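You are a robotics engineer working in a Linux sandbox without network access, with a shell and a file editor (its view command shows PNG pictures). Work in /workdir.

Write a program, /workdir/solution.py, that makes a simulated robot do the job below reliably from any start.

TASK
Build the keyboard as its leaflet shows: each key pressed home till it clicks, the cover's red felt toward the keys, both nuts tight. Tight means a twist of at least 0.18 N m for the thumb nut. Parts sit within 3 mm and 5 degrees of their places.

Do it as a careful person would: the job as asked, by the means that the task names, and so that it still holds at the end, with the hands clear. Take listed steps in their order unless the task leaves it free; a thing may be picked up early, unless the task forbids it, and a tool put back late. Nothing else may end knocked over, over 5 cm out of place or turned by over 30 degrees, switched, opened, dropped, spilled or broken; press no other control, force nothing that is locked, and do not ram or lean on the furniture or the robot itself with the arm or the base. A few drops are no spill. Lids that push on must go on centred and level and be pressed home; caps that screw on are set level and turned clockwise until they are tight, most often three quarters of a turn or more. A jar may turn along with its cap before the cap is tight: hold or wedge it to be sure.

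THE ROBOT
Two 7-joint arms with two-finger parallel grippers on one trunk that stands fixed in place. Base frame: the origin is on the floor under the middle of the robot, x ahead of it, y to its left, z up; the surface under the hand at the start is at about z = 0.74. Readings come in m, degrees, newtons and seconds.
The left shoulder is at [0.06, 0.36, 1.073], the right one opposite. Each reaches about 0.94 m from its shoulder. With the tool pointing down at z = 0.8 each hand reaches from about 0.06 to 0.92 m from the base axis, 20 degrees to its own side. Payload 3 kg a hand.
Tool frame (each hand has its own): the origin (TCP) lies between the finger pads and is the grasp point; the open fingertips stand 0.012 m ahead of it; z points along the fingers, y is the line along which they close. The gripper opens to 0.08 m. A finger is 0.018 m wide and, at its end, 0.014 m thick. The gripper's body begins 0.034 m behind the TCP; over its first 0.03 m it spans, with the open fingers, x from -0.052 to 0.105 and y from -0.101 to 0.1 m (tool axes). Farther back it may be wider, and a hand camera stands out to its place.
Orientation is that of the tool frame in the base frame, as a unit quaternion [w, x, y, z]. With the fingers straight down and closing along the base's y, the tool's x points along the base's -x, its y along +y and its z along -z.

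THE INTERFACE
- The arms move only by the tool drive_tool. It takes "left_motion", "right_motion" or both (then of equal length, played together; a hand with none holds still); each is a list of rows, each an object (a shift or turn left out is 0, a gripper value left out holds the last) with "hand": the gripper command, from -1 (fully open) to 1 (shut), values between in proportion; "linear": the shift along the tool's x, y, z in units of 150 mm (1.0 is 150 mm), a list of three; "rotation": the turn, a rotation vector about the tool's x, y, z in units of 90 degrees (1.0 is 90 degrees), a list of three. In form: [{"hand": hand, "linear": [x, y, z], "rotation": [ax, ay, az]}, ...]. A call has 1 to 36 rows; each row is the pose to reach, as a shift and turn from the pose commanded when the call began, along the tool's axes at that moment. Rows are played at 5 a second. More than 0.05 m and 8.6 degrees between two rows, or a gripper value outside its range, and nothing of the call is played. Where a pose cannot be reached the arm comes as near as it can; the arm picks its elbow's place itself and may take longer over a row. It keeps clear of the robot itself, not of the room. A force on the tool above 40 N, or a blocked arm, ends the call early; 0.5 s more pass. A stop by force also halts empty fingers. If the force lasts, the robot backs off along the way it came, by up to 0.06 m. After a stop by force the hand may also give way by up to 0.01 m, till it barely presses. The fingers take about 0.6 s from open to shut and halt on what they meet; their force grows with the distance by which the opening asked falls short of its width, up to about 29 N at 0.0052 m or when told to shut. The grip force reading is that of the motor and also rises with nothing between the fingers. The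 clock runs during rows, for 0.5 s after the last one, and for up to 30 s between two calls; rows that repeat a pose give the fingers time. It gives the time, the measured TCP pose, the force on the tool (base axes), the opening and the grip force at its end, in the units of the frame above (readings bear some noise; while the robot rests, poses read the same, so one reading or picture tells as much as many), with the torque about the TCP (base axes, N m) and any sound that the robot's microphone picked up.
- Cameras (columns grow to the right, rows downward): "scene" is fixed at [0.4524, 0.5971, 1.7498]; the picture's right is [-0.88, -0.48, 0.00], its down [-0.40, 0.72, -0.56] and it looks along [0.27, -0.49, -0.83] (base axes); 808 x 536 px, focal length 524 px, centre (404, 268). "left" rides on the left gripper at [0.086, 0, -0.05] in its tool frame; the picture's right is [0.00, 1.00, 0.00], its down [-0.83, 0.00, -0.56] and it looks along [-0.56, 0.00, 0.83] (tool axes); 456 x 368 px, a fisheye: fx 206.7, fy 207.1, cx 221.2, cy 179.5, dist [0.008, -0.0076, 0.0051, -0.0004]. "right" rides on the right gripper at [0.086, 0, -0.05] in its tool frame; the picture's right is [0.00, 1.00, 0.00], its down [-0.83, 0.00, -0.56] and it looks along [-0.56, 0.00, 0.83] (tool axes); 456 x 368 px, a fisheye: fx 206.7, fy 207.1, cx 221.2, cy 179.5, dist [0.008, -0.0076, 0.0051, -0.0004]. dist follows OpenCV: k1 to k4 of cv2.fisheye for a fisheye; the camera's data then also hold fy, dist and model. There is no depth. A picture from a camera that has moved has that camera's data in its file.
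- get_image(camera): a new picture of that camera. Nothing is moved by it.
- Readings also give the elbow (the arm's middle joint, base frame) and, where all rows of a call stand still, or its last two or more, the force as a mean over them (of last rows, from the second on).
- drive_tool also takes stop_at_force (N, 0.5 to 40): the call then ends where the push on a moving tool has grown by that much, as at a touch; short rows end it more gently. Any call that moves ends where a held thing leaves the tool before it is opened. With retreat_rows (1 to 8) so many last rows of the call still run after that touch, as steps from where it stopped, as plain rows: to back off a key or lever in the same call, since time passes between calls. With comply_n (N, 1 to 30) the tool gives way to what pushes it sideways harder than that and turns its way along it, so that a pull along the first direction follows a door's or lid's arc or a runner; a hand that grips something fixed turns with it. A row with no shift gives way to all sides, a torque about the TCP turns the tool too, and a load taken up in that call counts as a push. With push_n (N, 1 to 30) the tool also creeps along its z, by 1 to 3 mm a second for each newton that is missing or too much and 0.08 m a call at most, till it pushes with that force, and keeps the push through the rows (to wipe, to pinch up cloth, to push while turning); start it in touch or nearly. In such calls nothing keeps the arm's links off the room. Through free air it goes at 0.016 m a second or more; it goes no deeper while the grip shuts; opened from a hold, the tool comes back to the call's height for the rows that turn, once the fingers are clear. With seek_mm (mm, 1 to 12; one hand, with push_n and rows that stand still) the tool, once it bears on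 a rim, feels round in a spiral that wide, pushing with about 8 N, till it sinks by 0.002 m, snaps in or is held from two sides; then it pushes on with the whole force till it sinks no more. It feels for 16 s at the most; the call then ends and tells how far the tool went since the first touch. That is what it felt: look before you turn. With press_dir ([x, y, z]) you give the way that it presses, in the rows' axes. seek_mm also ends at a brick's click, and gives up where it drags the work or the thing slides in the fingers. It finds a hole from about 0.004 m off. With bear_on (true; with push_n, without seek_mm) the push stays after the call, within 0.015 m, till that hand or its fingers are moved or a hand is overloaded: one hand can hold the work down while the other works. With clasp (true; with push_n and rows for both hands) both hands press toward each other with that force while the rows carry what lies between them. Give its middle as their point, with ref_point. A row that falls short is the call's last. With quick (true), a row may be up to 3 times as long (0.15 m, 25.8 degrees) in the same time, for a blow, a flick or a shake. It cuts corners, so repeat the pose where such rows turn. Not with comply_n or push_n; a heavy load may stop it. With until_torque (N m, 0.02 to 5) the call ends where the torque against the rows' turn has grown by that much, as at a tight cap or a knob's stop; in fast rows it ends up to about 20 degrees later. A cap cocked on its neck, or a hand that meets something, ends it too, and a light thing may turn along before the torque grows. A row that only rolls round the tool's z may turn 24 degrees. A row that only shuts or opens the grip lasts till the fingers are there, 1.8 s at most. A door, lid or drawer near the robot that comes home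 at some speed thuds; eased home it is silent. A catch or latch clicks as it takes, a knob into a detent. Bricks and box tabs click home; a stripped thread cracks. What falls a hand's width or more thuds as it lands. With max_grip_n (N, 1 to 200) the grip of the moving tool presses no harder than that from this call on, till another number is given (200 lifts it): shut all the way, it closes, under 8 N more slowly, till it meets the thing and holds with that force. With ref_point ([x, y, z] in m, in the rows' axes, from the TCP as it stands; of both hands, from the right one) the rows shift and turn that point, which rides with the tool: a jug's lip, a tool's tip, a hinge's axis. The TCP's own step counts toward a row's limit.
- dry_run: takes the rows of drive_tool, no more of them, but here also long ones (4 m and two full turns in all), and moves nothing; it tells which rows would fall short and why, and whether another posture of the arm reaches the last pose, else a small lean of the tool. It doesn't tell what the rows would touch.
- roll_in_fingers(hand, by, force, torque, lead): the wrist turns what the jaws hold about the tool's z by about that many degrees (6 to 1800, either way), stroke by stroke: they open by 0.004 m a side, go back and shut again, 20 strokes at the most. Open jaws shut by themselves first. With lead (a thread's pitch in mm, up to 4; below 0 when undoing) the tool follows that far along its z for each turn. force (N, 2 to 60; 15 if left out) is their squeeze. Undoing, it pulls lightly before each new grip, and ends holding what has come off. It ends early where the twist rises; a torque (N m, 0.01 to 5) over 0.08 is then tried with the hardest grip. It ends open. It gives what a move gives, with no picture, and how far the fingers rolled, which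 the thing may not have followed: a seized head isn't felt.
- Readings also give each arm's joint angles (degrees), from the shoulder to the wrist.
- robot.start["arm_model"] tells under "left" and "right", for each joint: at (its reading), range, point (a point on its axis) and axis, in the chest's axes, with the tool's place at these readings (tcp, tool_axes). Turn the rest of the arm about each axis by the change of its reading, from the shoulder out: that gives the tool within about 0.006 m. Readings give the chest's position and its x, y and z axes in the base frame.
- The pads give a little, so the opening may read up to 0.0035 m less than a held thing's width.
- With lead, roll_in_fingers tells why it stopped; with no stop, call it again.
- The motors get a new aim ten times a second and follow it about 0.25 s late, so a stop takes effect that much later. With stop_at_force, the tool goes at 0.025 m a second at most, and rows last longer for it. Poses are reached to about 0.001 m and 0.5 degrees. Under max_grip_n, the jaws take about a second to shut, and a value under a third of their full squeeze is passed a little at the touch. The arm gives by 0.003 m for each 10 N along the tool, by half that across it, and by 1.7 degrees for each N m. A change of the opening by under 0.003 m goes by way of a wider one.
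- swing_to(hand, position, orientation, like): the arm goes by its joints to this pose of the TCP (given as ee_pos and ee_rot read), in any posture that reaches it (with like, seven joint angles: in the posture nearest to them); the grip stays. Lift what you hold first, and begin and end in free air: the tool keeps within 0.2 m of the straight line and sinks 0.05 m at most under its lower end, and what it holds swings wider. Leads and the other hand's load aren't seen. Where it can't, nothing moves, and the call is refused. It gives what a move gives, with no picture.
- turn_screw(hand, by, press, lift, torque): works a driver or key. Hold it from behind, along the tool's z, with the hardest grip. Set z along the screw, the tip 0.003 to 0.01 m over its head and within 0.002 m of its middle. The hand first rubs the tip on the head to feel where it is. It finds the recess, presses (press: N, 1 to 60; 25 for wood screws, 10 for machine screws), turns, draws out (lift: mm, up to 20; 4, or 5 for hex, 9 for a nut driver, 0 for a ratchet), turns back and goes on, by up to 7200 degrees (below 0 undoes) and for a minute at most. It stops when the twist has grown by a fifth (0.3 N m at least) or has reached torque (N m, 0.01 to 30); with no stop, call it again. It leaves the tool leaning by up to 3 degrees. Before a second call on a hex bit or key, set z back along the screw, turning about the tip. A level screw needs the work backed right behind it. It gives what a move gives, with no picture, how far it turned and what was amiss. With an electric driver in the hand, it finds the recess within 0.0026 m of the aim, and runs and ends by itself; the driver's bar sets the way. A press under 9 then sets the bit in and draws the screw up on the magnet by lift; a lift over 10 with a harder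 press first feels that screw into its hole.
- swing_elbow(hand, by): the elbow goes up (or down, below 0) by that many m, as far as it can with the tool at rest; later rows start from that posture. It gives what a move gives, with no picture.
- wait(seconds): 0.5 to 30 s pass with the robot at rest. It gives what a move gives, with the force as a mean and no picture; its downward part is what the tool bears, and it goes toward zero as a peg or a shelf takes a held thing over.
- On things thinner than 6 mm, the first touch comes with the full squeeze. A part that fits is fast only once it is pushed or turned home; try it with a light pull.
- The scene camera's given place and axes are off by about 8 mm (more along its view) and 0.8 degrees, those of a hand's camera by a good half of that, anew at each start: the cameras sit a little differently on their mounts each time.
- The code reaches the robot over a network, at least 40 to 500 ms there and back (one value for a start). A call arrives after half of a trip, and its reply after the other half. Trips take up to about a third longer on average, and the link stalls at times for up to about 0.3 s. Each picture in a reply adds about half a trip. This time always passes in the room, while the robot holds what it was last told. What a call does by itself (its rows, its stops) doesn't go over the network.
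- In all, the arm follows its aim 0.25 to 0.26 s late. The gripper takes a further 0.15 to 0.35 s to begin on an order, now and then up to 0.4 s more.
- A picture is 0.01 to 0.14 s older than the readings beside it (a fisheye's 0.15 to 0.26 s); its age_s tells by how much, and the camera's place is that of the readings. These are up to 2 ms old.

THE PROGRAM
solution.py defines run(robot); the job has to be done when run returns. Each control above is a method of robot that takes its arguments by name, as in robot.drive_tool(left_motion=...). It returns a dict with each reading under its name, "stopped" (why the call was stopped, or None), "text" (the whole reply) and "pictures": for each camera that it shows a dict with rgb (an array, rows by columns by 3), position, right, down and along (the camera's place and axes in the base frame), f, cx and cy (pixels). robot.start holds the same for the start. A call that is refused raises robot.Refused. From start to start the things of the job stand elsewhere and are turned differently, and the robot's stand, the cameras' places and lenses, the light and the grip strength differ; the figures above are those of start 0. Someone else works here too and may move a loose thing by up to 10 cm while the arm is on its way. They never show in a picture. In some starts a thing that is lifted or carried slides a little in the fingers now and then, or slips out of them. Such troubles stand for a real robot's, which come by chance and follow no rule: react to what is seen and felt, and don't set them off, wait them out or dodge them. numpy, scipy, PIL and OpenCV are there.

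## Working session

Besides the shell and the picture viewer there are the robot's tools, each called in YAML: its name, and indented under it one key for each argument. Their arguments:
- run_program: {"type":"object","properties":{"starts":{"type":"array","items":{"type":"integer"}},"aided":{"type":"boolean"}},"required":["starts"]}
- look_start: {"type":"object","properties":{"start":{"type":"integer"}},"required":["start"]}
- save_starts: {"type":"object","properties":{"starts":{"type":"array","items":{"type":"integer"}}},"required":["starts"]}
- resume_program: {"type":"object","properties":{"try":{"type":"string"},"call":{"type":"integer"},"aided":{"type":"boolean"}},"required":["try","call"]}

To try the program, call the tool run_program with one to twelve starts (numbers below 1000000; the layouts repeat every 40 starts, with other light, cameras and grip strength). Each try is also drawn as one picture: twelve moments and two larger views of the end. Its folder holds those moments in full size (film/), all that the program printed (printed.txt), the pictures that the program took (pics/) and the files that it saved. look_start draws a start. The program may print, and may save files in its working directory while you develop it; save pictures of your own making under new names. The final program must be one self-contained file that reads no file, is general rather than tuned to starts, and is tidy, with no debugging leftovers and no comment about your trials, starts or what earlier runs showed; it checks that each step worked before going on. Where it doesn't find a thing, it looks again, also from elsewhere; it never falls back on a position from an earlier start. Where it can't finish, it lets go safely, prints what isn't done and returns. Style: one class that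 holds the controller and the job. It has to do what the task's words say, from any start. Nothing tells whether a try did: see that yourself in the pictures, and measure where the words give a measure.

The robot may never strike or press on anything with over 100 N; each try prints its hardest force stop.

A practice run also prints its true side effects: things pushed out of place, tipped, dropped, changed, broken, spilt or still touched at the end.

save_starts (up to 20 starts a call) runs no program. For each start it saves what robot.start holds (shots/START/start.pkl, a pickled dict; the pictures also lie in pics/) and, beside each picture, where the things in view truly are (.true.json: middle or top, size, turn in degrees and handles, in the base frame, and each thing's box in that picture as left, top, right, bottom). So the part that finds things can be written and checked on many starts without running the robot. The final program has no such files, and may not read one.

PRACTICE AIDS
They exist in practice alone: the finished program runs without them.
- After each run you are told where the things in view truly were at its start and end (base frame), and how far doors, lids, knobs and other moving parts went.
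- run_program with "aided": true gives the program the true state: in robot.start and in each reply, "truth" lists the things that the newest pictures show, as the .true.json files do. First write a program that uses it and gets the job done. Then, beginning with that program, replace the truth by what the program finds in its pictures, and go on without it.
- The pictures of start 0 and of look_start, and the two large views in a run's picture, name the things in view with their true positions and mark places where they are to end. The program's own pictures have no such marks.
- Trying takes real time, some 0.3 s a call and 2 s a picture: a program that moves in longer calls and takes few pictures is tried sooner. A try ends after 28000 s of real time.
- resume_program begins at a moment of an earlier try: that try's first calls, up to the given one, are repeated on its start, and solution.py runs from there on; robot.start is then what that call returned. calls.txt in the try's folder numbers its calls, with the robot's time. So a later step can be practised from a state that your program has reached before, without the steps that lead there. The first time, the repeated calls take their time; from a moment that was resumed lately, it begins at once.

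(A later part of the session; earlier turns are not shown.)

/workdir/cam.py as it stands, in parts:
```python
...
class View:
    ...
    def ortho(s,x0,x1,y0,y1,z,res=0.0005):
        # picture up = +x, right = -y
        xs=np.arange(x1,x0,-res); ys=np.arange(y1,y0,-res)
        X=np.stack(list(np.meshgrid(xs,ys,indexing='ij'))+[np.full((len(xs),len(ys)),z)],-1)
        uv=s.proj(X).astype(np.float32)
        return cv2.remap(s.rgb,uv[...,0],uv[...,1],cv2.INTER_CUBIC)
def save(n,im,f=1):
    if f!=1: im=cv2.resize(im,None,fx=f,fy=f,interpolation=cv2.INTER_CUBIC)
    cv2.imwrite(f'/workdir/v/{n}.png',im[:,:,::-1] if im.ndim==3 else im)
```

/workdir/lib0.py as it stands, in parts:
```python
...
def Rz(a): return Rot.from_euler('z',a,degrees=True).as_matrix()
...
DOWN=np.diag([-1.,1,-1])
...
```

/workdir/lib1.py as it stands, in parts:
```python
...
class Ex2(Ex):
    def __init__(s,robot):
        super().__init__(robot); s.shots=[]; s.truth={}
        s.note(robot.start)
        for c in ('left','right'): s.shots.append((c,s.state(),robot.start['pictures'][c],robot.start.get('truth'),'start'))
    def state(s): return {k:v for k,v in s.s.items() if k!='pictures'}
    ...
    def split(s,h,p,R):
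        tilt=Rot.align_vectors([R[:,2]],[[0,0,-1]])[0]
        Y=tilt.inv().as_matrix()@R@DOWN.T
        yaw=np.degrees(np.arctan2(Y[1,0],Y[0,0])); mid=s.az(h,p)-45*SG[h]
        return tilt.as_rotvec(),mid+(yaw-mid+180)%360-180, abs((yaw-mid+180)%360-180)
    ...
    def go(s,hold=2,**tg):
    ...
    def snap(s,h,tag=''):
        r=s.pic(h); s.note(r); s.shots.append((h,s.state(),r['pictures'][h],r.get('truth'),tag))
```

View /workdir/v/a.png

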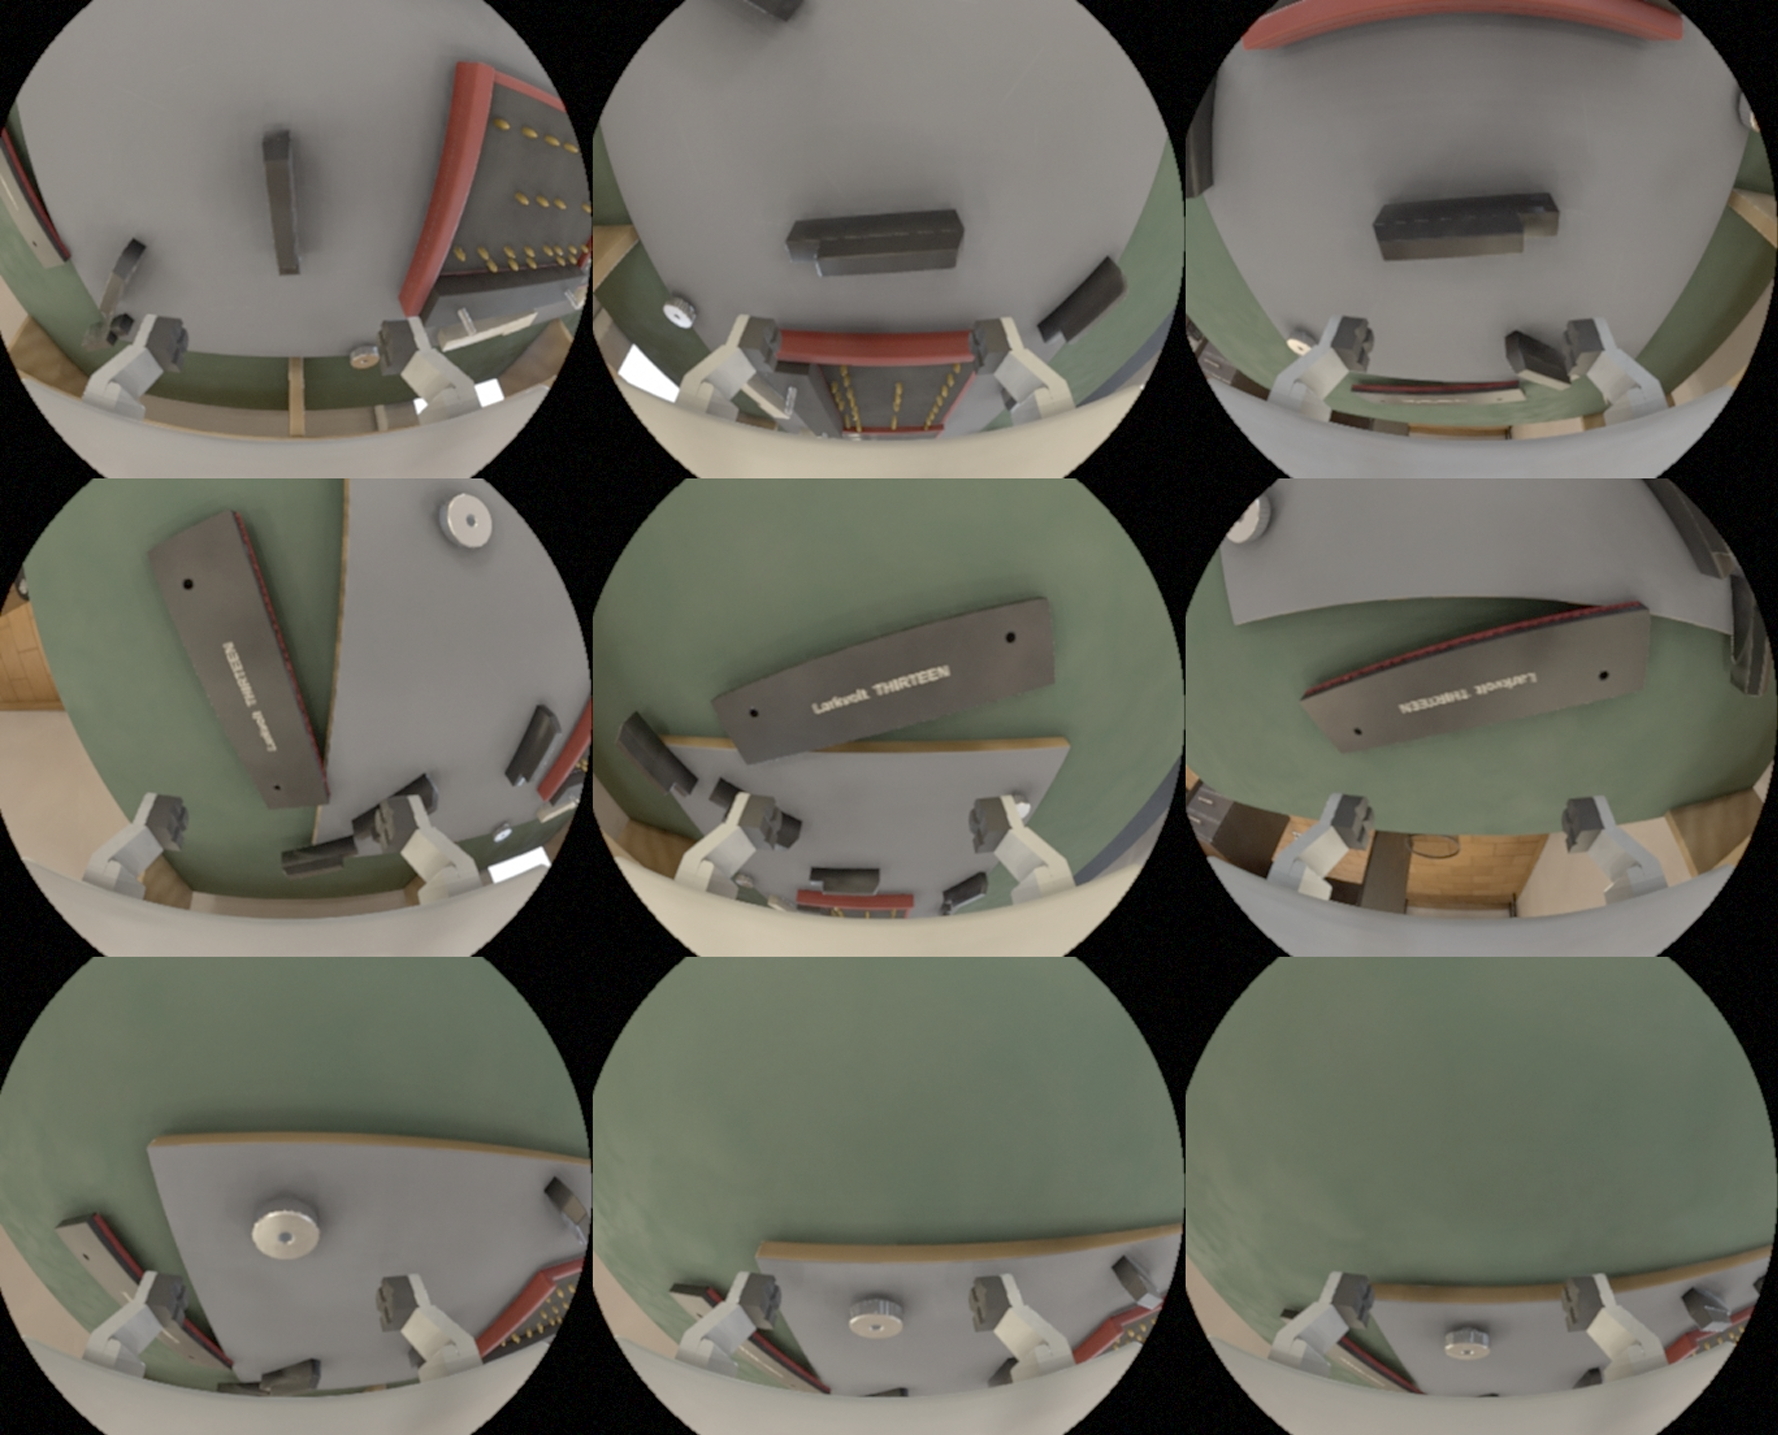

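```bash
cd /workdir && sed -i "s/^        for c in ('left','right'): s.shots.append/        for c in [c for c in ('left','right') if c in robot.start.get('pictures',{})]: s.shots.append/" lib1.py && cat > ex2.py <<'E'
def run(robot):
    e=Ex2(robot); log=open('log.txt','w'); e.s=robot.wait(seconds=0.5)
    def show(tag,h):
        log.write(tag+'\n'+e.s['text']+'\n\n'); log.flush()
        print(tag,e.s[h+'_ee_pos'],e.s[h+'_wrist_force'],e.s[h+'_width'],(e.s['stopped'] or '')[:60],e.s['time_s'],e.s.get('heard'))
    def call(tag,**kw):
        e.s=robot.drive_tool(**kw); show(tag,'left' if 'left_motion' in kw else 'right')
    def goto(h,p,R):
        e.go(**{h:(p,R)}); e.go(**{h:(p,R)})
    C=np.array([0.724,-0.05,0.752])
    h='left';m='left_motion'
    goto(h,(0.705,0.018,0.803),DOWN)
    for k in range(12):
        call('press',**{m:[{'linear':[0,0,1/150]}]*2})
    e.go(left=((0.7,0.018,0.9),DOWN)); e.go(left=((0.45,0.45,1.0),DOWN))
    h='right';m='right_motion'
    R=Rz(5); g=np.array([0.727,-0.261,0.752+0.030+0.012-0.008])
    e.go(**{h:(g+[0,0,0.06],R@DOWN)}); call('open',**{m:[{'hand':1-(28)/40}]}); goto(h,g,R@DOWN); call('shut',**{m:[{'hand':1}]}); e.go(**{h:(g+[0,0,0.07],R@DOWN)})
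    home=C+np.array([7.3,25.5,14+30+4])/1000
    e.go(**{h:(home+[0,0,0.05],DOWN)}); goto(h,home+[0,0,0.022],DOWN); e.snap(h,'over')
    for k in range(14):
        call('down',**{m:[{'linear':[0,0,2/150]}]*2})
        if e.s.get('heard') or e.s[h+'_wrist_force'][2]>8: break
    e.snap(h,'down'); call('open',**{m:[{'hand':1-(22)/40}]}); e.go(**{h:(home+[0,0,0.07],DOWN)}); e.snap(h,'after'); call('open',**{m:[{'hand':-0.8}]})
    g=np.array([0.688,-0.485,0.76]); R=Rz(17)
    e.go(**{h:(g+[0,0,0.1],R@DOWN)}); goto(h,g,R@DOWN); call('shut',**{m:[{'hand':1}]}); e.go(**{h:(g+[0,0,0.06],R@DOWN)})
    g=np.array([0.48,-0.3,0.764]); R=DOWN
    e.go(**{h:(g+[0,0,0.06],R)}); goto(h,g,R); call('open',**{m:[{'hand':-0.8}]}); e.go(**{h:(g+[0.05,0,0.07],R)}); e.snap(h,'cover')
    t=[t for t in e.shots[-1][3] if 'cover' in t['name']][0]; print(t)
    R=Rz(t['yaw']+180); g=np.array(t['centre'])+R@[0.0233,0,0]; g[2]=0.75+0.012-0.007
    goto(h,g,R@DOWN); call('shut',**{m:[{'hand':1}]}); e.go(**{h:(g+[0,0,0.1],R@DOWN)}); e.snap(h,'held')
    R=Rz(90)@DOWN; home=C+np.array([55.5,2,42+5])/1000
    e.go(**{h:(home+[0,0,0.05],R)}); goto(h,home+[0,0,0.026],R); e.snap(h,'over')
    for k in range(16):
        call('down',**{m:[{'linear':[0,0,2/150]}]*2})
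        if e.s.get('heard') or e.s[h+'_wrist_force'][2]>4: break
    e.snap(h,'down')
    pickle.dump(e.shots,open('shots.pkl','wb'))
E
cat lib0.py lib1.py ex2.py | sed "s/^            print('go'.*/            pass/" > solution.py
```

```text
(no output)
```

resume_program:
  try: "006_start0"
  call: 98
  aided: true

```text
start 0: the program ran to its end; ended at 212 s after 78 calls; force stops 1, the hardest at 40 N; side effects: kb case is still touched; kb cover is still touched; picture: runs/007_start0/film.png
truly, at the start (base frame, m): hinge cover middle [0.688, -0.485, 0.751], turned -163.0 degrees; white piano key middle [0.801, 0.379, 0.756], turned 44.0 degrees; white piano key middle [0.624, 0.381, 0.749], turned 126.0 degrees; white piano key middle [0.645, 0.295, 0.761], turned -87.0 degrees; white piano key middle [0.793, 0.128, 0.761], turned -99.0 degrees; white piano key middle [0.52, 0.212, 0.756], turned 47.0 degrees; white piano key middle [0.8, 0.234, 0.761], turned -72.0 degrees; white piano key middle [0.855, -0.054, 0.761], turned -170.0 degrees; white piano key middle [0.661, 0.164, 0.761], turned 174.0 degrees; black piano key middle [0.785, -0.382, 0.767], turned -130.0 degrees; black piano key middle [0.583, -0.075, 0.767], turned -176.0 degrees; black piano key middle [0.727, -0.261, 0.767], turned -85.0 degrees; black piano key middle [0.581, -0.202, 0.767], turned -27.0 degrees; black piano key middle [0.858, -0.436, 0.767], turned 27.0 degrees; thumb nut middle [0.88, -0.188, 0.758], turned -55.0 degrees; thumb nut middle [0.584, -0.384, 0.758], turned -10.0 degrees
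truly, at the end (base frame, m): hinge cover middle [0.779, -0.071, 0.795], turned -90.0 degrees; white piano key middle [0.801, 0.379, 0.756], turned 44.0 degrees; white piano key middle [0.624, 0.381, 0.749], turned 126.0 degrees; white piano key middle [0.71, -0.036, 0.775], turned -90.0 degrees; white piano key middle [0.71, 0.011, 0.775], turned -90.0 degrees; white piano key middle [0.52, 0.212, 0.756], turned 47.0 degrees; white piano key middle [0.71, -0.013, 0.775], turned -90.0 degrees; white piano key middle [0.855, -0.054, 0.761], turned -170.0 degrees; white piano key middle [0.661, 0.164, 0.761], turned 174.0 degrees; black piano key middle [0.785, -0.382, 0.767], turned -130.0 degrees; black piano key middle [0.583, -0.075, 0.767], turned -176.0 degrees; black piano key middle [0.731, -0.025, 0.781], turned -90.0 degrees; black piano key middle [0.581, -0.202, 0.767], turned -27.0 degrees; black piano key middle [0.858, -0.436, 0.767], turned 27.0 degrees; thumb nut middle [0.88, -0.188, 0.758], turned -55.0 degrees; keyboard case middle [0.724, -0.05, 0.779], turned -90.0 degrees
] 0.0  132.5 None
press [0.7057, 0.0181, 0.7966] [-5.9, 4.3, 12.0] 0.0  133.5 None
press [0.7057, 0.0181, 0.7966] [-6.3, 3.9, 12.1] 0.0  134.6 None
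press [0.7057, 0.0182, 0.7965] [-5.1, 4.3, 13.4] 0.0  135.6 None
open [0.7278, -0.2626, 0.8446] [-0.2, 0.9, 0.4] 0.0277  143.7 None
shut [0.7271, -0.2612, 0.7869] [-0.3, -0.2, -0.1] 0.0099  147.7 None
down [0.731, -0.0246, 0.8189] [-0.6, -0.4, 0.1] 0.0099  155.0 None
down [0.7311, -0.0246, 0.8168] [0.8, -0.2, 0.3] 0.0099  156.0 None
down [0.7306, -0.0244, 0.8144] [-0.9, 0.2, -0.5] 0.0099  157.1 None
down [0.7306, -0.0243, 0.8122] [0.2, -0.1, 0.6] 0.0099  158.1 None
down [0.7306, -0.0242, 0.8111] [0.7, -1.2, -0.1] 0.0099  159.1 None
down [0.7306, -0.0241, 0.8085] [0.0, -1.4, 0.9] 0.0099  160.1 None
down [0.7311, -0.0242, 0.8063] [1.7, -1.1, -0.7] 0.0099  161.2 None
down [0.731, -0.0244, 0.8043] [0.5, -1.2, 0.6] 0.0099  162.2 None
down [0.7315, -0.025, 0.8022] [0.2, -0.2, 1.1] 0.0099  163.2 None
down [0.7312, -0.0244, 0.801] [-0.5, 0.2, 2.1] 0.0099  164.2 snap
open [0.7313, -0.0248, 0.8] [0.8, 0.7, 0.4] 0.0219  165.6 None
open [0.7303, -0.0228, 0.8703] [0.3, -0.2, 0.2] 0.0722  168.9 None
shut [0.6891, -0.4849, 0.7633] [-1.3, 0.2, 5.9] 0.0474  175.8 None
open [0.4811, -0.301, 0.765] [0.7, -0.9, -0.4] 0.0723  183.9 None
{'name': 'hinge cover', 'centre': [0.479, -0.301, 0.752], 'size': [0.191, 0.048, 0.01], 'yaw': -180.0, 'tilt': 4, 'foot_top_z': [0.74, 0.764]}
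shut [0.5013, -0.3007, 0.7543] [0.3, 0.7, 0.7] 0.0475  190.1 None
down [0.7791, -0.0482, 0.8226] [-0.4, 0.7, -1.5] 0.0475  198.0 None
down [0.779, -0.0482, 0.82] [0.9, 1.0, -1.5] 0.0475  199.0 None
down [0.7782, -0.0484, 0.8179] [-0.2, 0.1, -0.3] 0.0475  200.0 None
down [0.7784, -0.0488, 0.8169] [0.7, -1.0, 0.9] 0.0475  201.1 None
down [0.7788, -0.0485, 0.8151] [0.3, -0.8, 3.2] 0.0477  202.1 None
down [0.7791, -0.0486, 0.8137] [1.2, -1.9, 3.1] 0.0474  203.1 None
down [0.7789, -0.0486, 0.8095] [1.5, -0.8, 0.4] 0.0474  204.1 None
down [0.7792, -0.0486, 0.8086] [1.8, -0.3, 0.2] 0.0474  205.1 None
down [0.7792, -0.0494, 0.8067] [3.1, -0.1, -0.8] 0.0474  206.1 None
down [0.7795, -0.0489, 0.8044] [2.2, -0.7, -0.6] 0.0474  207.2 None
down [0.7794, -0.0491, 0.8018] [1.4, -0.3, -1.3] 0.0474  208.2 None
down [0.7792, -0.0487, 0.7997] [2.2, -1.6, -0.8] 0.0474  209.2 None
down [0.7795, -0.0485, 0.7989] [2.3, -2.6, -0.3] 0.0474  210.2 None
down [0.7793, -0.0485, 0.7971] [1.0, -3.0, 0.3] 0.0474  211.3 None
down [0.7793, -0.0485, 0.797] [-0.8, -4.0, 4.7] 0.0474  212.3 None
```

```bash
cd /workdir && head -12 runs/007_start0/printed.txt; tail -2 runs/007_start0/calls.txt;  cat > t3.py <<'E'
from cam import *
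import sys
S=pickle.load(open(f'runs/{sys.argv[1]}/shots.pkl','rb'))[int(sys.argv[2]):]
ims=[(255*(s[2]['rgb']/255.)**.7).astype(np.uint8) for s in S][:12]
while len(ims)%4: ims.append(ims[0]*0)
save('a',np.vstack([np.hstack(ims[i:i+4]) for i in range(0,len(ims),4)]))
E
python3 t3.py 007_start0 0
```

```text
press [0.7057, 0.0176, 0.8006] [0.1, 1.0, 0.2] 0.0  124.4 None
press [0.7057, 0.0179, 0.7997] [0.5, -0.2, 0.0] 0.0  125.4 None
press [0.7051, 0.0186, 0.7988] [0.3, 0.3, 0.1] 0.0  126.4 None
press [0.7056, 0.0182, 0.7974] [-0.7, -0.3, 0.9] 0.0  127.4 None
press [0.7056, 0.018, 0.7967] [0.0, -0.6, -0.3] 0.0  128.5 None
press [0.7056, 0.018, 0.7966] [-0.5, -0.3, 2.1] 0.0  129.5 None
press [0.7056, 0.0179, 0.7966] [-0.8, -0.3, 4.1] 0.0  130.5 None
press [0.7057, 0.018, 0.7966] [-4.4, 1.4, 7.1] 0.0  131.5 None
press [0.7056, 0.0181, 0.7966] [-3.1, 1.5, 8.4] 0.0  132.5 None
press [0.7057, 0.0181, 0.7966] [-5.9, 4.3, 12.0] 0.0  133.5 None
press [0.7057, 0.0181, 0.7966] [-6.3, 3.9, 12.1] 0.0  134.6 None
press [0.7057, 0.0182, 0.7965] [-5.1, 4.3, 13.4] 0.0  135.6 None
175 212.3 s drive_tool
176 212.4 s get_image
```

View /workdir/v/a.png

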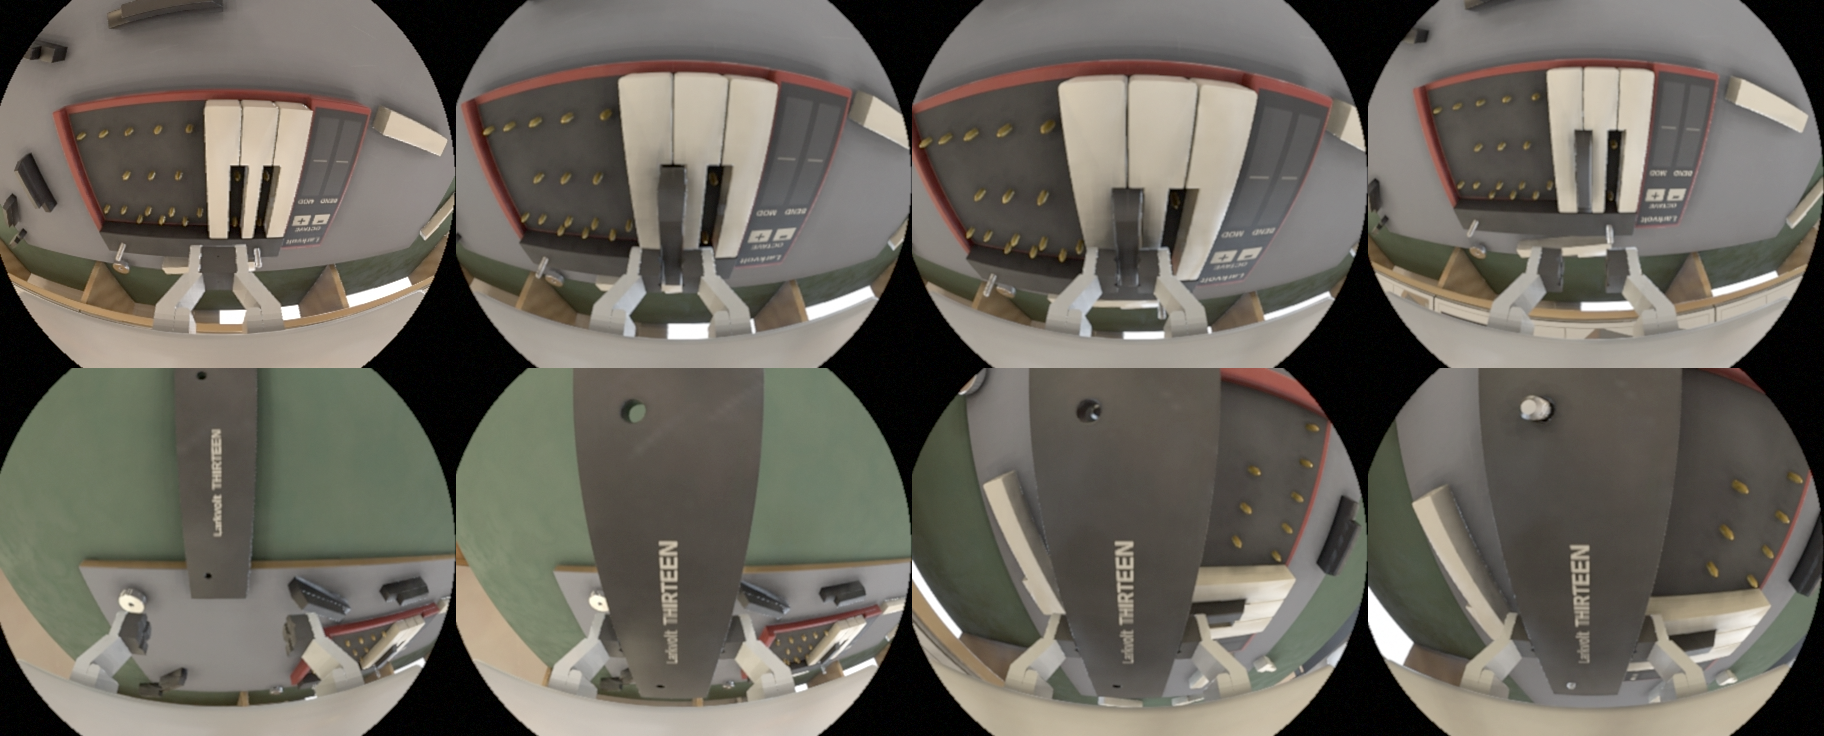

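```bash
cd /workdir && cat > t5.py <<'E'
import pickle
for r in ('006','007'):
    for s in pickle.load(open(f'runs/{r}_start0/shots.pkl','rb')):
        print(r,s[4],s[1].get('time_s'),[(t['centre'],t['yaw'],t['tilt'],t['foot_top_z']) for t in s[3] or [] if abs(t['centre'][0]-.71)<.01 and abs(t['centre'][1]-0.01)<.01])
E
python3 t5.py; grep -n heard runs/007_start0/log.txt; cat runs/007_start0/calls.txt | sed -n 95,104p
cat > ex3.py <<'E'
def run(robot):
    e=Ex2(robot); log=open('log.txt','w'); e.s=robot.wait(seconds=0.5)
    def show(tag,h):
        log.write(tag+'\n'+e.s['text']+'\n\n'); log.flush()
        print(tag,e.s[h+'_ee_pos'],e.s[h+'_wrist_force'],e.s[h+'_width'],(e.s['stopped'] or '')[:160],e.s['time_s'],e.s.get('heard'))
    def call(tag,**kw):
        e.s=robot.drive_tool(**kw); show(tag,'left' if 'left_motion' in kw else 'right')
    def goto(h,p,R):
        e.go(**{h:(p,R)}); e.go(**{h:(p,R)})
    C=np.array([0.724,-0.05,0.752])
    h='right';m='right_motion'
    call('open',**{m:[{'hand':1-56/40}]}); e.go(right=((0.77,-0.05,0.88),Rz(90)@DOWN)); e.snap(h,'cover'); print([t for t in e.shots[-1][3] if 'cover' in t['name']])
    g=np.array([0.584,-0.384,0.752+0.013+0.012-0.007])
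    e.go(**{h:(g+[0,0,0.1],DOWN)}); goto(h,g+[0,0,0.02],DOWN);goto(h,g,DOWN); call('shut',**{m:[{'hand':1}]}); e.go(**{h:(g+[0,0,0.1],DOWN)}); e.snap(h,'held')
    top=C+np.array([63.5,-91.8,54+18])/1000
    e.go(**{h:(top+[0,0,0.04],DOWN)}); goto(h,top+[0,0,0.006],DOWN); e.snap(h,'over')
    for k in range(12):
        call('down',**{m:[{'linear':[0,0,1.5/150]}]*2})
        if e.s.get('heard') or e.s[h+'_wrist_force'][2]>4: break
    e.snap(h,'down')
    for k in range(4):
        e.s=robot.roll_in_fingers(hand=h,by=720,force=15,torque=0.25,lead=1.0); show('roll',h); e.snap(h,'roll'); print([t for t in e.shots[-1][3] if 'nut' in t['name']])
    pickle.dump(e.shots,open('shots.pkl','wb'))
E
cat lib0.py lib1.py ex3.py | sed "s/^            print('go'.*/            pass/" > solution.py
```

```text
006 start 0.0 []
006 start 0.0 []
006 over 15.9 [([0.71, 0.01, 0.792], -90.0, 1, [0.782, 0.801])]
006 down 26.3 [([0.71, 0.01, 0.775], -90.0, 0, [0.766, 0.784])]
006 open 28.6 [([0.71, 0.01, 0.775], -90.0, 0, [0.766, 0.784])]
006 after 46.3 [([0.71, 0.01, 0.775], -90.0, 0, [0.766, 0.784])]
006 over 59.8 [([0.71, 0.01, 0.775], -90.0, 0, [0.766, 0.784])]
006 down 62.1 [([0.71, 0.01, 0.775], -90.0, 0, [0.766, 0.784])]
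006 open 63.5 [([0.71, 0.012, 0.776], -90.0, 7, [0.766, 0.787])]
006 after 81.1 [([0.71, 0.01, 0.776], -90.0, 0, [0.767, 0.786])]
006 over 95.1 [([0.71, 0.01, 0.776], -90.0, 0, [0.767, 0.786])]
006 down 101.7 [([0.71, 0.01, 0.776], -90.0, 0, [0.767, 0.786])]
006 open 103.4 [([0.71, 0.01, 0.776], -90.0, 0, [0.767, 0.786])]
006 after 121.0 [([0.71, 0.01, 0.776], -90.0, 0, [0.767, 0.786])]
007 start 119.3 [([0.71, 0.011, 0.775], -90.0, 0, [0.766, 0.784])]
007 over 153.8 [([0.71, 0.011, 0.775], -90.0, 0, [0.766, 0.784])]
007 down 164.2 [([0.71, 0.011, 0.775], -90.0, 0, [0.766, 0.784])]
007 after 167.1 [([0.71, 0.011, 0.775], -90.0, 0, [0.766, 0.784])]
007 cover 185.3 [([0.71, 0.011, 0.775], -90.0, 0, [0.766, 0.784])]
007 held 191.5 [([0.71, 0.011, 0.775], -90.0, 0, [0.766, 0.784])]
007 over 196.8 [([0.71, 0.011, 0.775], -90.0, 0, [0.766, 0.784])]
007 down 212.3 [([0.71, 0.011, 0.775], -90.0, 0, [0.766, 0.784])]
532:heard: snap
95 116.4 s drive_tool
96 117.8 s drive_tool
97 119.3 s drive_tool
98 119.3 s get_image
99 120.5 s wait
100 121.9 s drive_tool
101 123.3 s drive_tool
102 124.4 s drive_tool
103 125.4 s drive_tool
104 126.4 s drive_tool
```

resume_program:
  try: "007_start0"
  call: 176
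  aided: true

```text
start 0: the program ran to its end; ended at 433 s after 36 calls; force stops 1, the hardest at 40 N; side effects: none; picture: runs/008_start0/film.png
truly, at the start (base frame, m): hinge cover middle [0.688, -0.485, 0.751], turned -163.0 degrees; white piano key middle [0.801, 0.379, 0.756], turned 44.0 degrees; white piano key middle [0.624, 0.381, 0.749], turned 126.0 degrees; white piano key middle [0.645, 0.295, 0.761], turned -87.0 degrees; white piano key middle [0.793, 0.128, 0.761], turned -99.0 degrees; white piano key middle [0.52, 0.212, 0.756], turned 47.0 degrees; white piano key middle [0.8, 0.234, 0.761], turned -72.0 degrees; white piano key middle [0.855, -0.054, 0.761], turned -170.0 degrees; white piano key middle [0.661, 0.164, 0.761], turned 174.0 degrees; black piano key middle [0.785, -0.382, 0.767], turned -130.0 degrees; black piano key middle [0.583, -0.075, 0.767], turned -176.0 degrees; black piano key middle [0.727, -0.261, 0.767], turned -85.0 degrees; black piano key middle [0.581, -0.202, 0.767], turned -27.0 degrees; black piano key middle [0.858, -0.436, 0.767], turned 27.0 degrees; thumb nut middle [0.88, -0.188, 0.758], turned -55.0 degrees; thumb nut middle [0.584, -0.384, 0.758], turned -10.0 degrees
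truly, at the end (base frame, m): hinge cover middle [0.781, -0.072, 0.797], turned -90.0 degrees; white piano key middle [0.801, 0.379, 0.756], turned 44.0 degrees; white piano key middle [0.624, 0.381, 0.749], turned 126.0 degrees; white piano key middle [0.711, -0.036, 0.775], turned -90.0 degrees; white piano key middle [0.711, 0.011, 0.775], turned -90.0 degrees; white piano key middle [0.52, 0.212, 0.756], turned 47.0 degrees; white piano key middle [0.711, -0.013, 0.775], turned -90.0 degrees; white piano key middle [0.855, -0.054, 0.761], turned -170.0 degrees; white piano key middle [0.661, 0.164, 0.761], turned 174.0 degrees; black piano key middle [0.786, -0.382, 0.767], turned -130.0 degrees; black piano key middle [0.583, -0.075, 0.767], turned -176.0 degrees; black piano key middle [0.731, -0.026, 0.791], turned 114.0 degrees; black piano key middle [0.582, -0.202, 0.767], turned -27.0 degrees; black piano key middle [0.859, -0.436, 0.767], turned 27.0 degrees; thumb nut middle [0.881, -0.188, 0.758], turned -55.0 degrees; thumb nut middle [0.789, -0.142, 0.803], turned 124.0 degrees
ge cover', 'centre': [0.78, -0.072, 0.798], 'size': [0.191, 0.048, 0.01], 'yaw': -90.0, 'tilt': 8, 'foot_top_z': [0.785, 0.811]}]
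shut [0.5846, -0.3828, 0.7698] [-0.1, 1.3, -0.2] 0.0243  228.0 None
down [0.7872, -0.1409, 0.8293] [0.2, -0.7, -0.3] 0.0243  235.7 None
down [0.7881, -0.142, 0.8278] [0.7, -0.2, 0.0] 0.0243  236.7 None
down [0.7879, -0.1415, 0.8255] [0.3, 0.8, -0.4] 0.0243  237.8 None
down [0.7883, -0.1404, 0.8246] [-0.5, 0.5, 0.0] 0.0243  238.8 None
down [0.7887, -0.1411, 0.8226] [0.9, -0.4, 0.3] 0.0243  239.8 None
down [0.7879, -0.1412, 0.821] [0.5, -0.3, 1.1] 0.0243  240.8 None
down [0.7882, -0.1411, 0.8202] [2.0, -0.9, 0.8] 0.0243  241.8 None
down [0.788, -0.1413, 0.8178] [1.0, 0.2, -0.1] 0.0241  242.8 None
down [0.7877, -0.1415, 0.8168] [-0.2, -3.8, -0.2] 0.0241  243.9 None
down [0.7876, -0.1415, 0.8168] [0.4, -2.7, 2.2] 0.0239  244.9 None
down [0.788, -0.1415, 0.8166] [-3.3, -5.0, 5.1] 0.0233  245.9 None
roll [0.7881, -0.1414, 0.815] [-0.3, 0.1, 0.2] 0.0379  298.3 None
[{'name': 'thumb nut', 'centre': [0.88, -0.188, 0.758], 'size': [0.026, 0.026, 0.013], 'yaw': -55.0, 'tilt': 0, 'foot_top_z': [0.752, 0.765]}, {'name': 'thumb nut', 'centre': [0.788, -0.141, 0.804], 'size': [0.026, 0.026, 0.013], 'yaw': -23.0, 'tilt': 0, 'foot_top_z': [0.798, 0.811]}]
roll [0.7883, -0.1415, 0.8137] [-0.1, -0.1, -0.5] 0.0373 the twist at the wrist rose to the torque asked for 351.5 None
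[{'name': 'thumb nut', 'centre': [0.88, -0.188, 0.758], 'size': [0.026, 0.026, 0.013], 'yaw': -55.0, 'tilt': 0, 'foot_top_z': [0.752, 0.765]}, {'name': 'thumb nut', 'centre': [0.788, -0.142, 0.803], 'size': [0.026, 0.026, 0.013], 'yaw': -157.0, 'tilt': 0, 'foot_top_z': [0.797, 0.81]}]
roll [0.7885, -0.1416, 0.8138] [0.3, 0.0, 0.3] 0.0379 the twist at the wrist rose to the torque asked for 393.8 None
[{'name': 'thumb nut', 'centre': [0.881, -0.188, 0.758], 'size': [0.026, 0.026, 0.013], 'yaw': -55.0, 'tilt': 0, 'foot_top_z': [0.752, 0.765]}, {'name': 'thumb nut', 'centre': [0.789, -0.142, 0.803], 'size': [0.026, 0.026, 0.013], 'yaw': 157.0, 'tilt': 0, 'foot_top_z': [0.797, 0.81]}]
roll [0.7883, -0.1417, 0.8141] [-0.7, 0.5, 0.6] 0.0374 the twist at the wrist rose to the torque asked for 432.7 None
[{'name': 'thumb nut', 'centre': [0.881, -0.188, 0.758], 'size': [0.026, 0.026, 0.013], 'yaw': -55.0, 'tilt': 0, 'foot_top_z': [0.752, 0.765]}, {'name': 'thumb nut', 'centre': [0.789, -0.142, 0.803], 'size': [0.026, 0.026, 0.013], 'yaw': 124.0, 'tilt': 0, 'foot_top_z': [0.797, 0.81]}]
```

```bash
cd /workdir && head -3 runs/008_start0/printed.txt | cut -c1-300; grep -A40 "^roll" runs/008_start0/log.txt | grep -v "^left\|^chest\|joint\|elbow" | cut -c1-250 | head -60; python3 t3.py 008_start0 1
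```

```text
open [0.7802, -0.0487, 0.8074] [-0.2, -0.5, 0.5] 0.0562  216.7 None
[{'name': 'hinge cover', 'centre': [0.78, -0.072, 0.798], 'size': [0.191, 0.048, 0.01], 'yaw': -90.0, 'tilt': 8, 'foot_top_z': [0.785, 0.811]}]
shut [0.5846, -0.3828, 0.7698] [-0.1, 1.3, -0.2] 0.0243  228.0 None
roll
time_s: 298.3
right_ee_pos: [0.7881, -0.1414, 0.815]
right_ee_rot: [-0.003, 0.003, 1.0, -0.003]
right_wrist_force: [-0.3, 0.1, 0.2]
right_mean force: [-0.06, 0.11, -0.16]
right_moment: [-0.01, 0.01, 0.0]
right_width: 0.0379
right_finger_force: 0.0
stops so far: 1, the hardest at 40 N
fingers rolled: 720.0
strokes: 6

roll
time_s: 351.5
right_ee_pos: [0.7883, -0.1415, 0.8137]
right_ee_rot: [-0.007, 0.394, 0.919, -0.002]
right_wrist_force: [-0.1, -0.1, -0.5]
right_mean force: [-0.14, -0.06, -0.08]
right_moment: [-0.02, -0.02, -0.02]
right_width: 0.0373
right_finger_force: 0.1
stops so far: 1, the hardest at 40 N
fingers rolled: 403.0
strokes: 7
stopped: the twist at the wrist rose to the torque asked for

roll
time_s: 393.8
right_ee_pos: [0.7885, -0.1416, 0.8138]
right_ee_rot: [-0.008, 0.036, 0.999, 0.007]
right_wrist_force: [0.3, 0.0, 0.3]
right_mean force: [0.07, -0.15, -0.11]
right_moment: [0.0, -0.01, -0.03]
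right_width: 0.0379
right_finger_force: 0.1
stops so far: 1, the hardest at 40 N
fingers rolled: 376.0
strokes: 4
stopped: the twist at the wrist rose to the torque asked for

roll
time_s: 432.7
right_ee_pos: [0.7883, -0.1417, 0.8141]
right_ee_rot: [-0.001, -0.476, 0.879, 0.004]
right_wrist_force: [-0.7, 0.5, 0.6]
right_mean force: [-0.16, -0.2, -0.04]
right_moment: [-0.03, -0.02, 0.01]
right_width: 0.0374
right_finger_force: 0.1
stops so far: 1, the hardest at 40 N
fingers rolled: 139.0
strokes: 5
stopped: the twist at the wrist rose to the torque asked for
```

View /workdir/v/a.png

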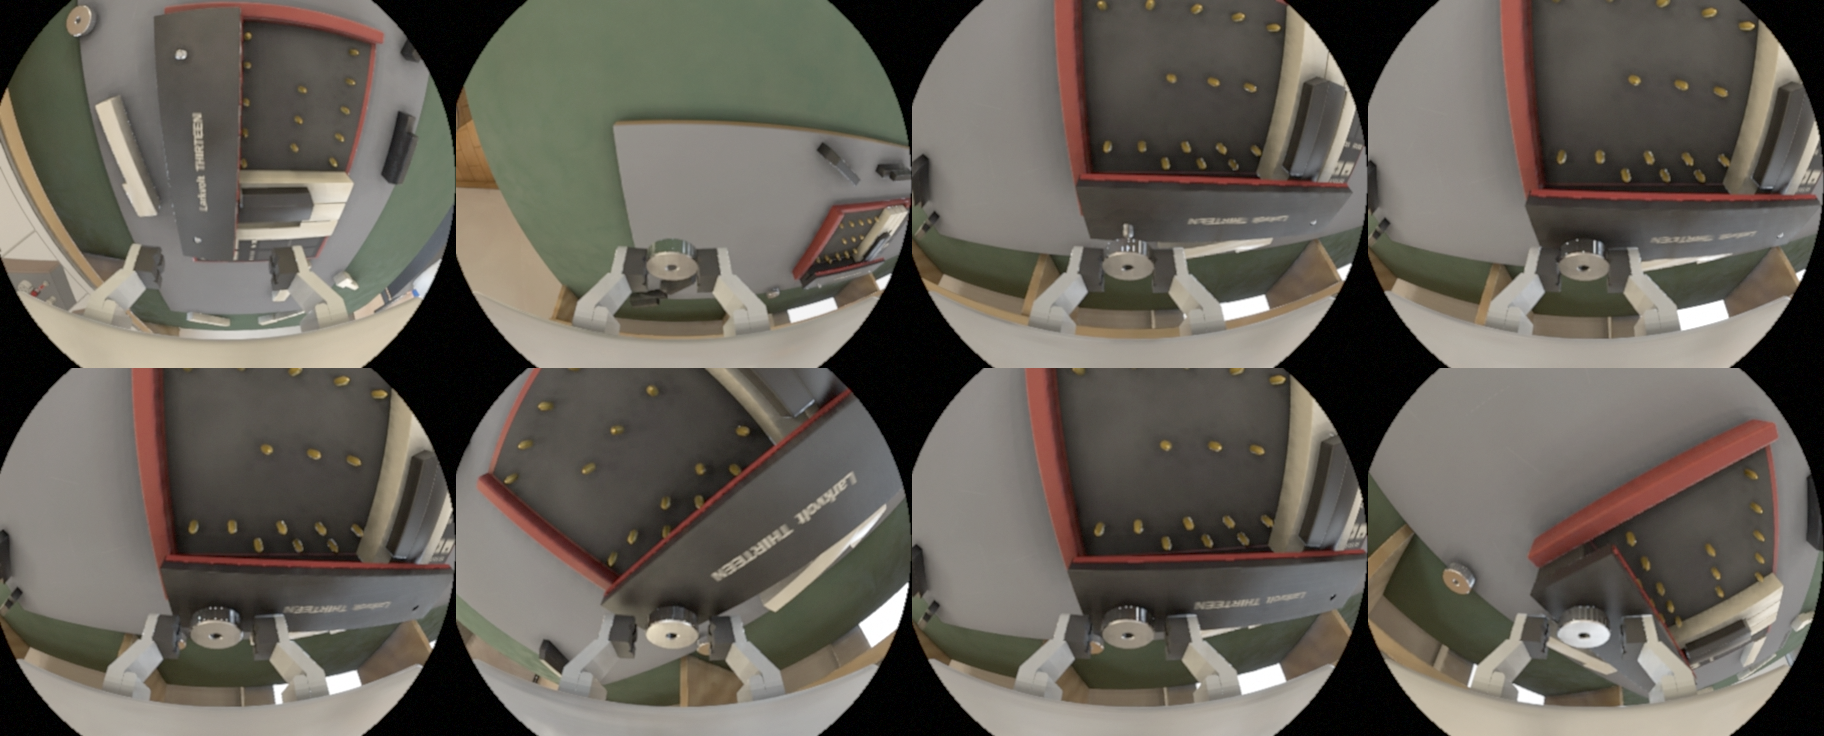

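```bash
cd /workdir && cat > t6.py <<'E'
from cam import *
import json,glob
out={};ims=[]
for n in range(40):
    st=pickle.load(open(f'shots/{n}/start.pkl','rb'))
    acc=[]
    for c in ('scene','left','right'):
        v=View(st['pictures'][c]); acc.append(v.ortho(0.25,1.1,-0.75,0.75,0.765,0.004))
    known=[(t['name'],t['centre'],t['yaw']) for f in glob.glob(f'shots/{n}/pics/*.true.json') for t in json.load(open(f))['things'] if 'key' not in t['name'].split()[-1:] and 'nut' not in t['name'] and 'cover' not in t['name']]
    print(n,known[:2],end='; ')
    im=(255*(acc[0]/255.)**.6).astype(np.uint8).copy()
    for x in (0.67,0.72):
        for y in (-.1,-.05,0,.05,.1): cv2.circle(im,(int((0.75-y)/.004),int((1.1-x)/.004)),1,(255,255,0))
    cv2.putText(im,str(n),(3,12),0,.5,(255,255,0)); ims.append(im)
save('a',np.vstack([np.hstack(ims[i:i+5]) for i in range(0,40,5)]))
E
python3 t6.py
```

```text
0 []; 1 []; 2 []; 3 []; 4 []; 5 []; 6 []; 7 []; 8 []; 9 []; 10 []; 11 []; 12 []; 13 []; 14 []; 15 []; 16 []; 17 []; 18 []; 19 []; 20 []; 21 []; 22 []; 23 []; 24 []; 25 []; 26 []; 27 []; 28 []; 29 []; 30 []; 31 []; 32 []; 33 []; 34 []; 35 []; 36 []; 37 []; 38 []; 39 []; 
```

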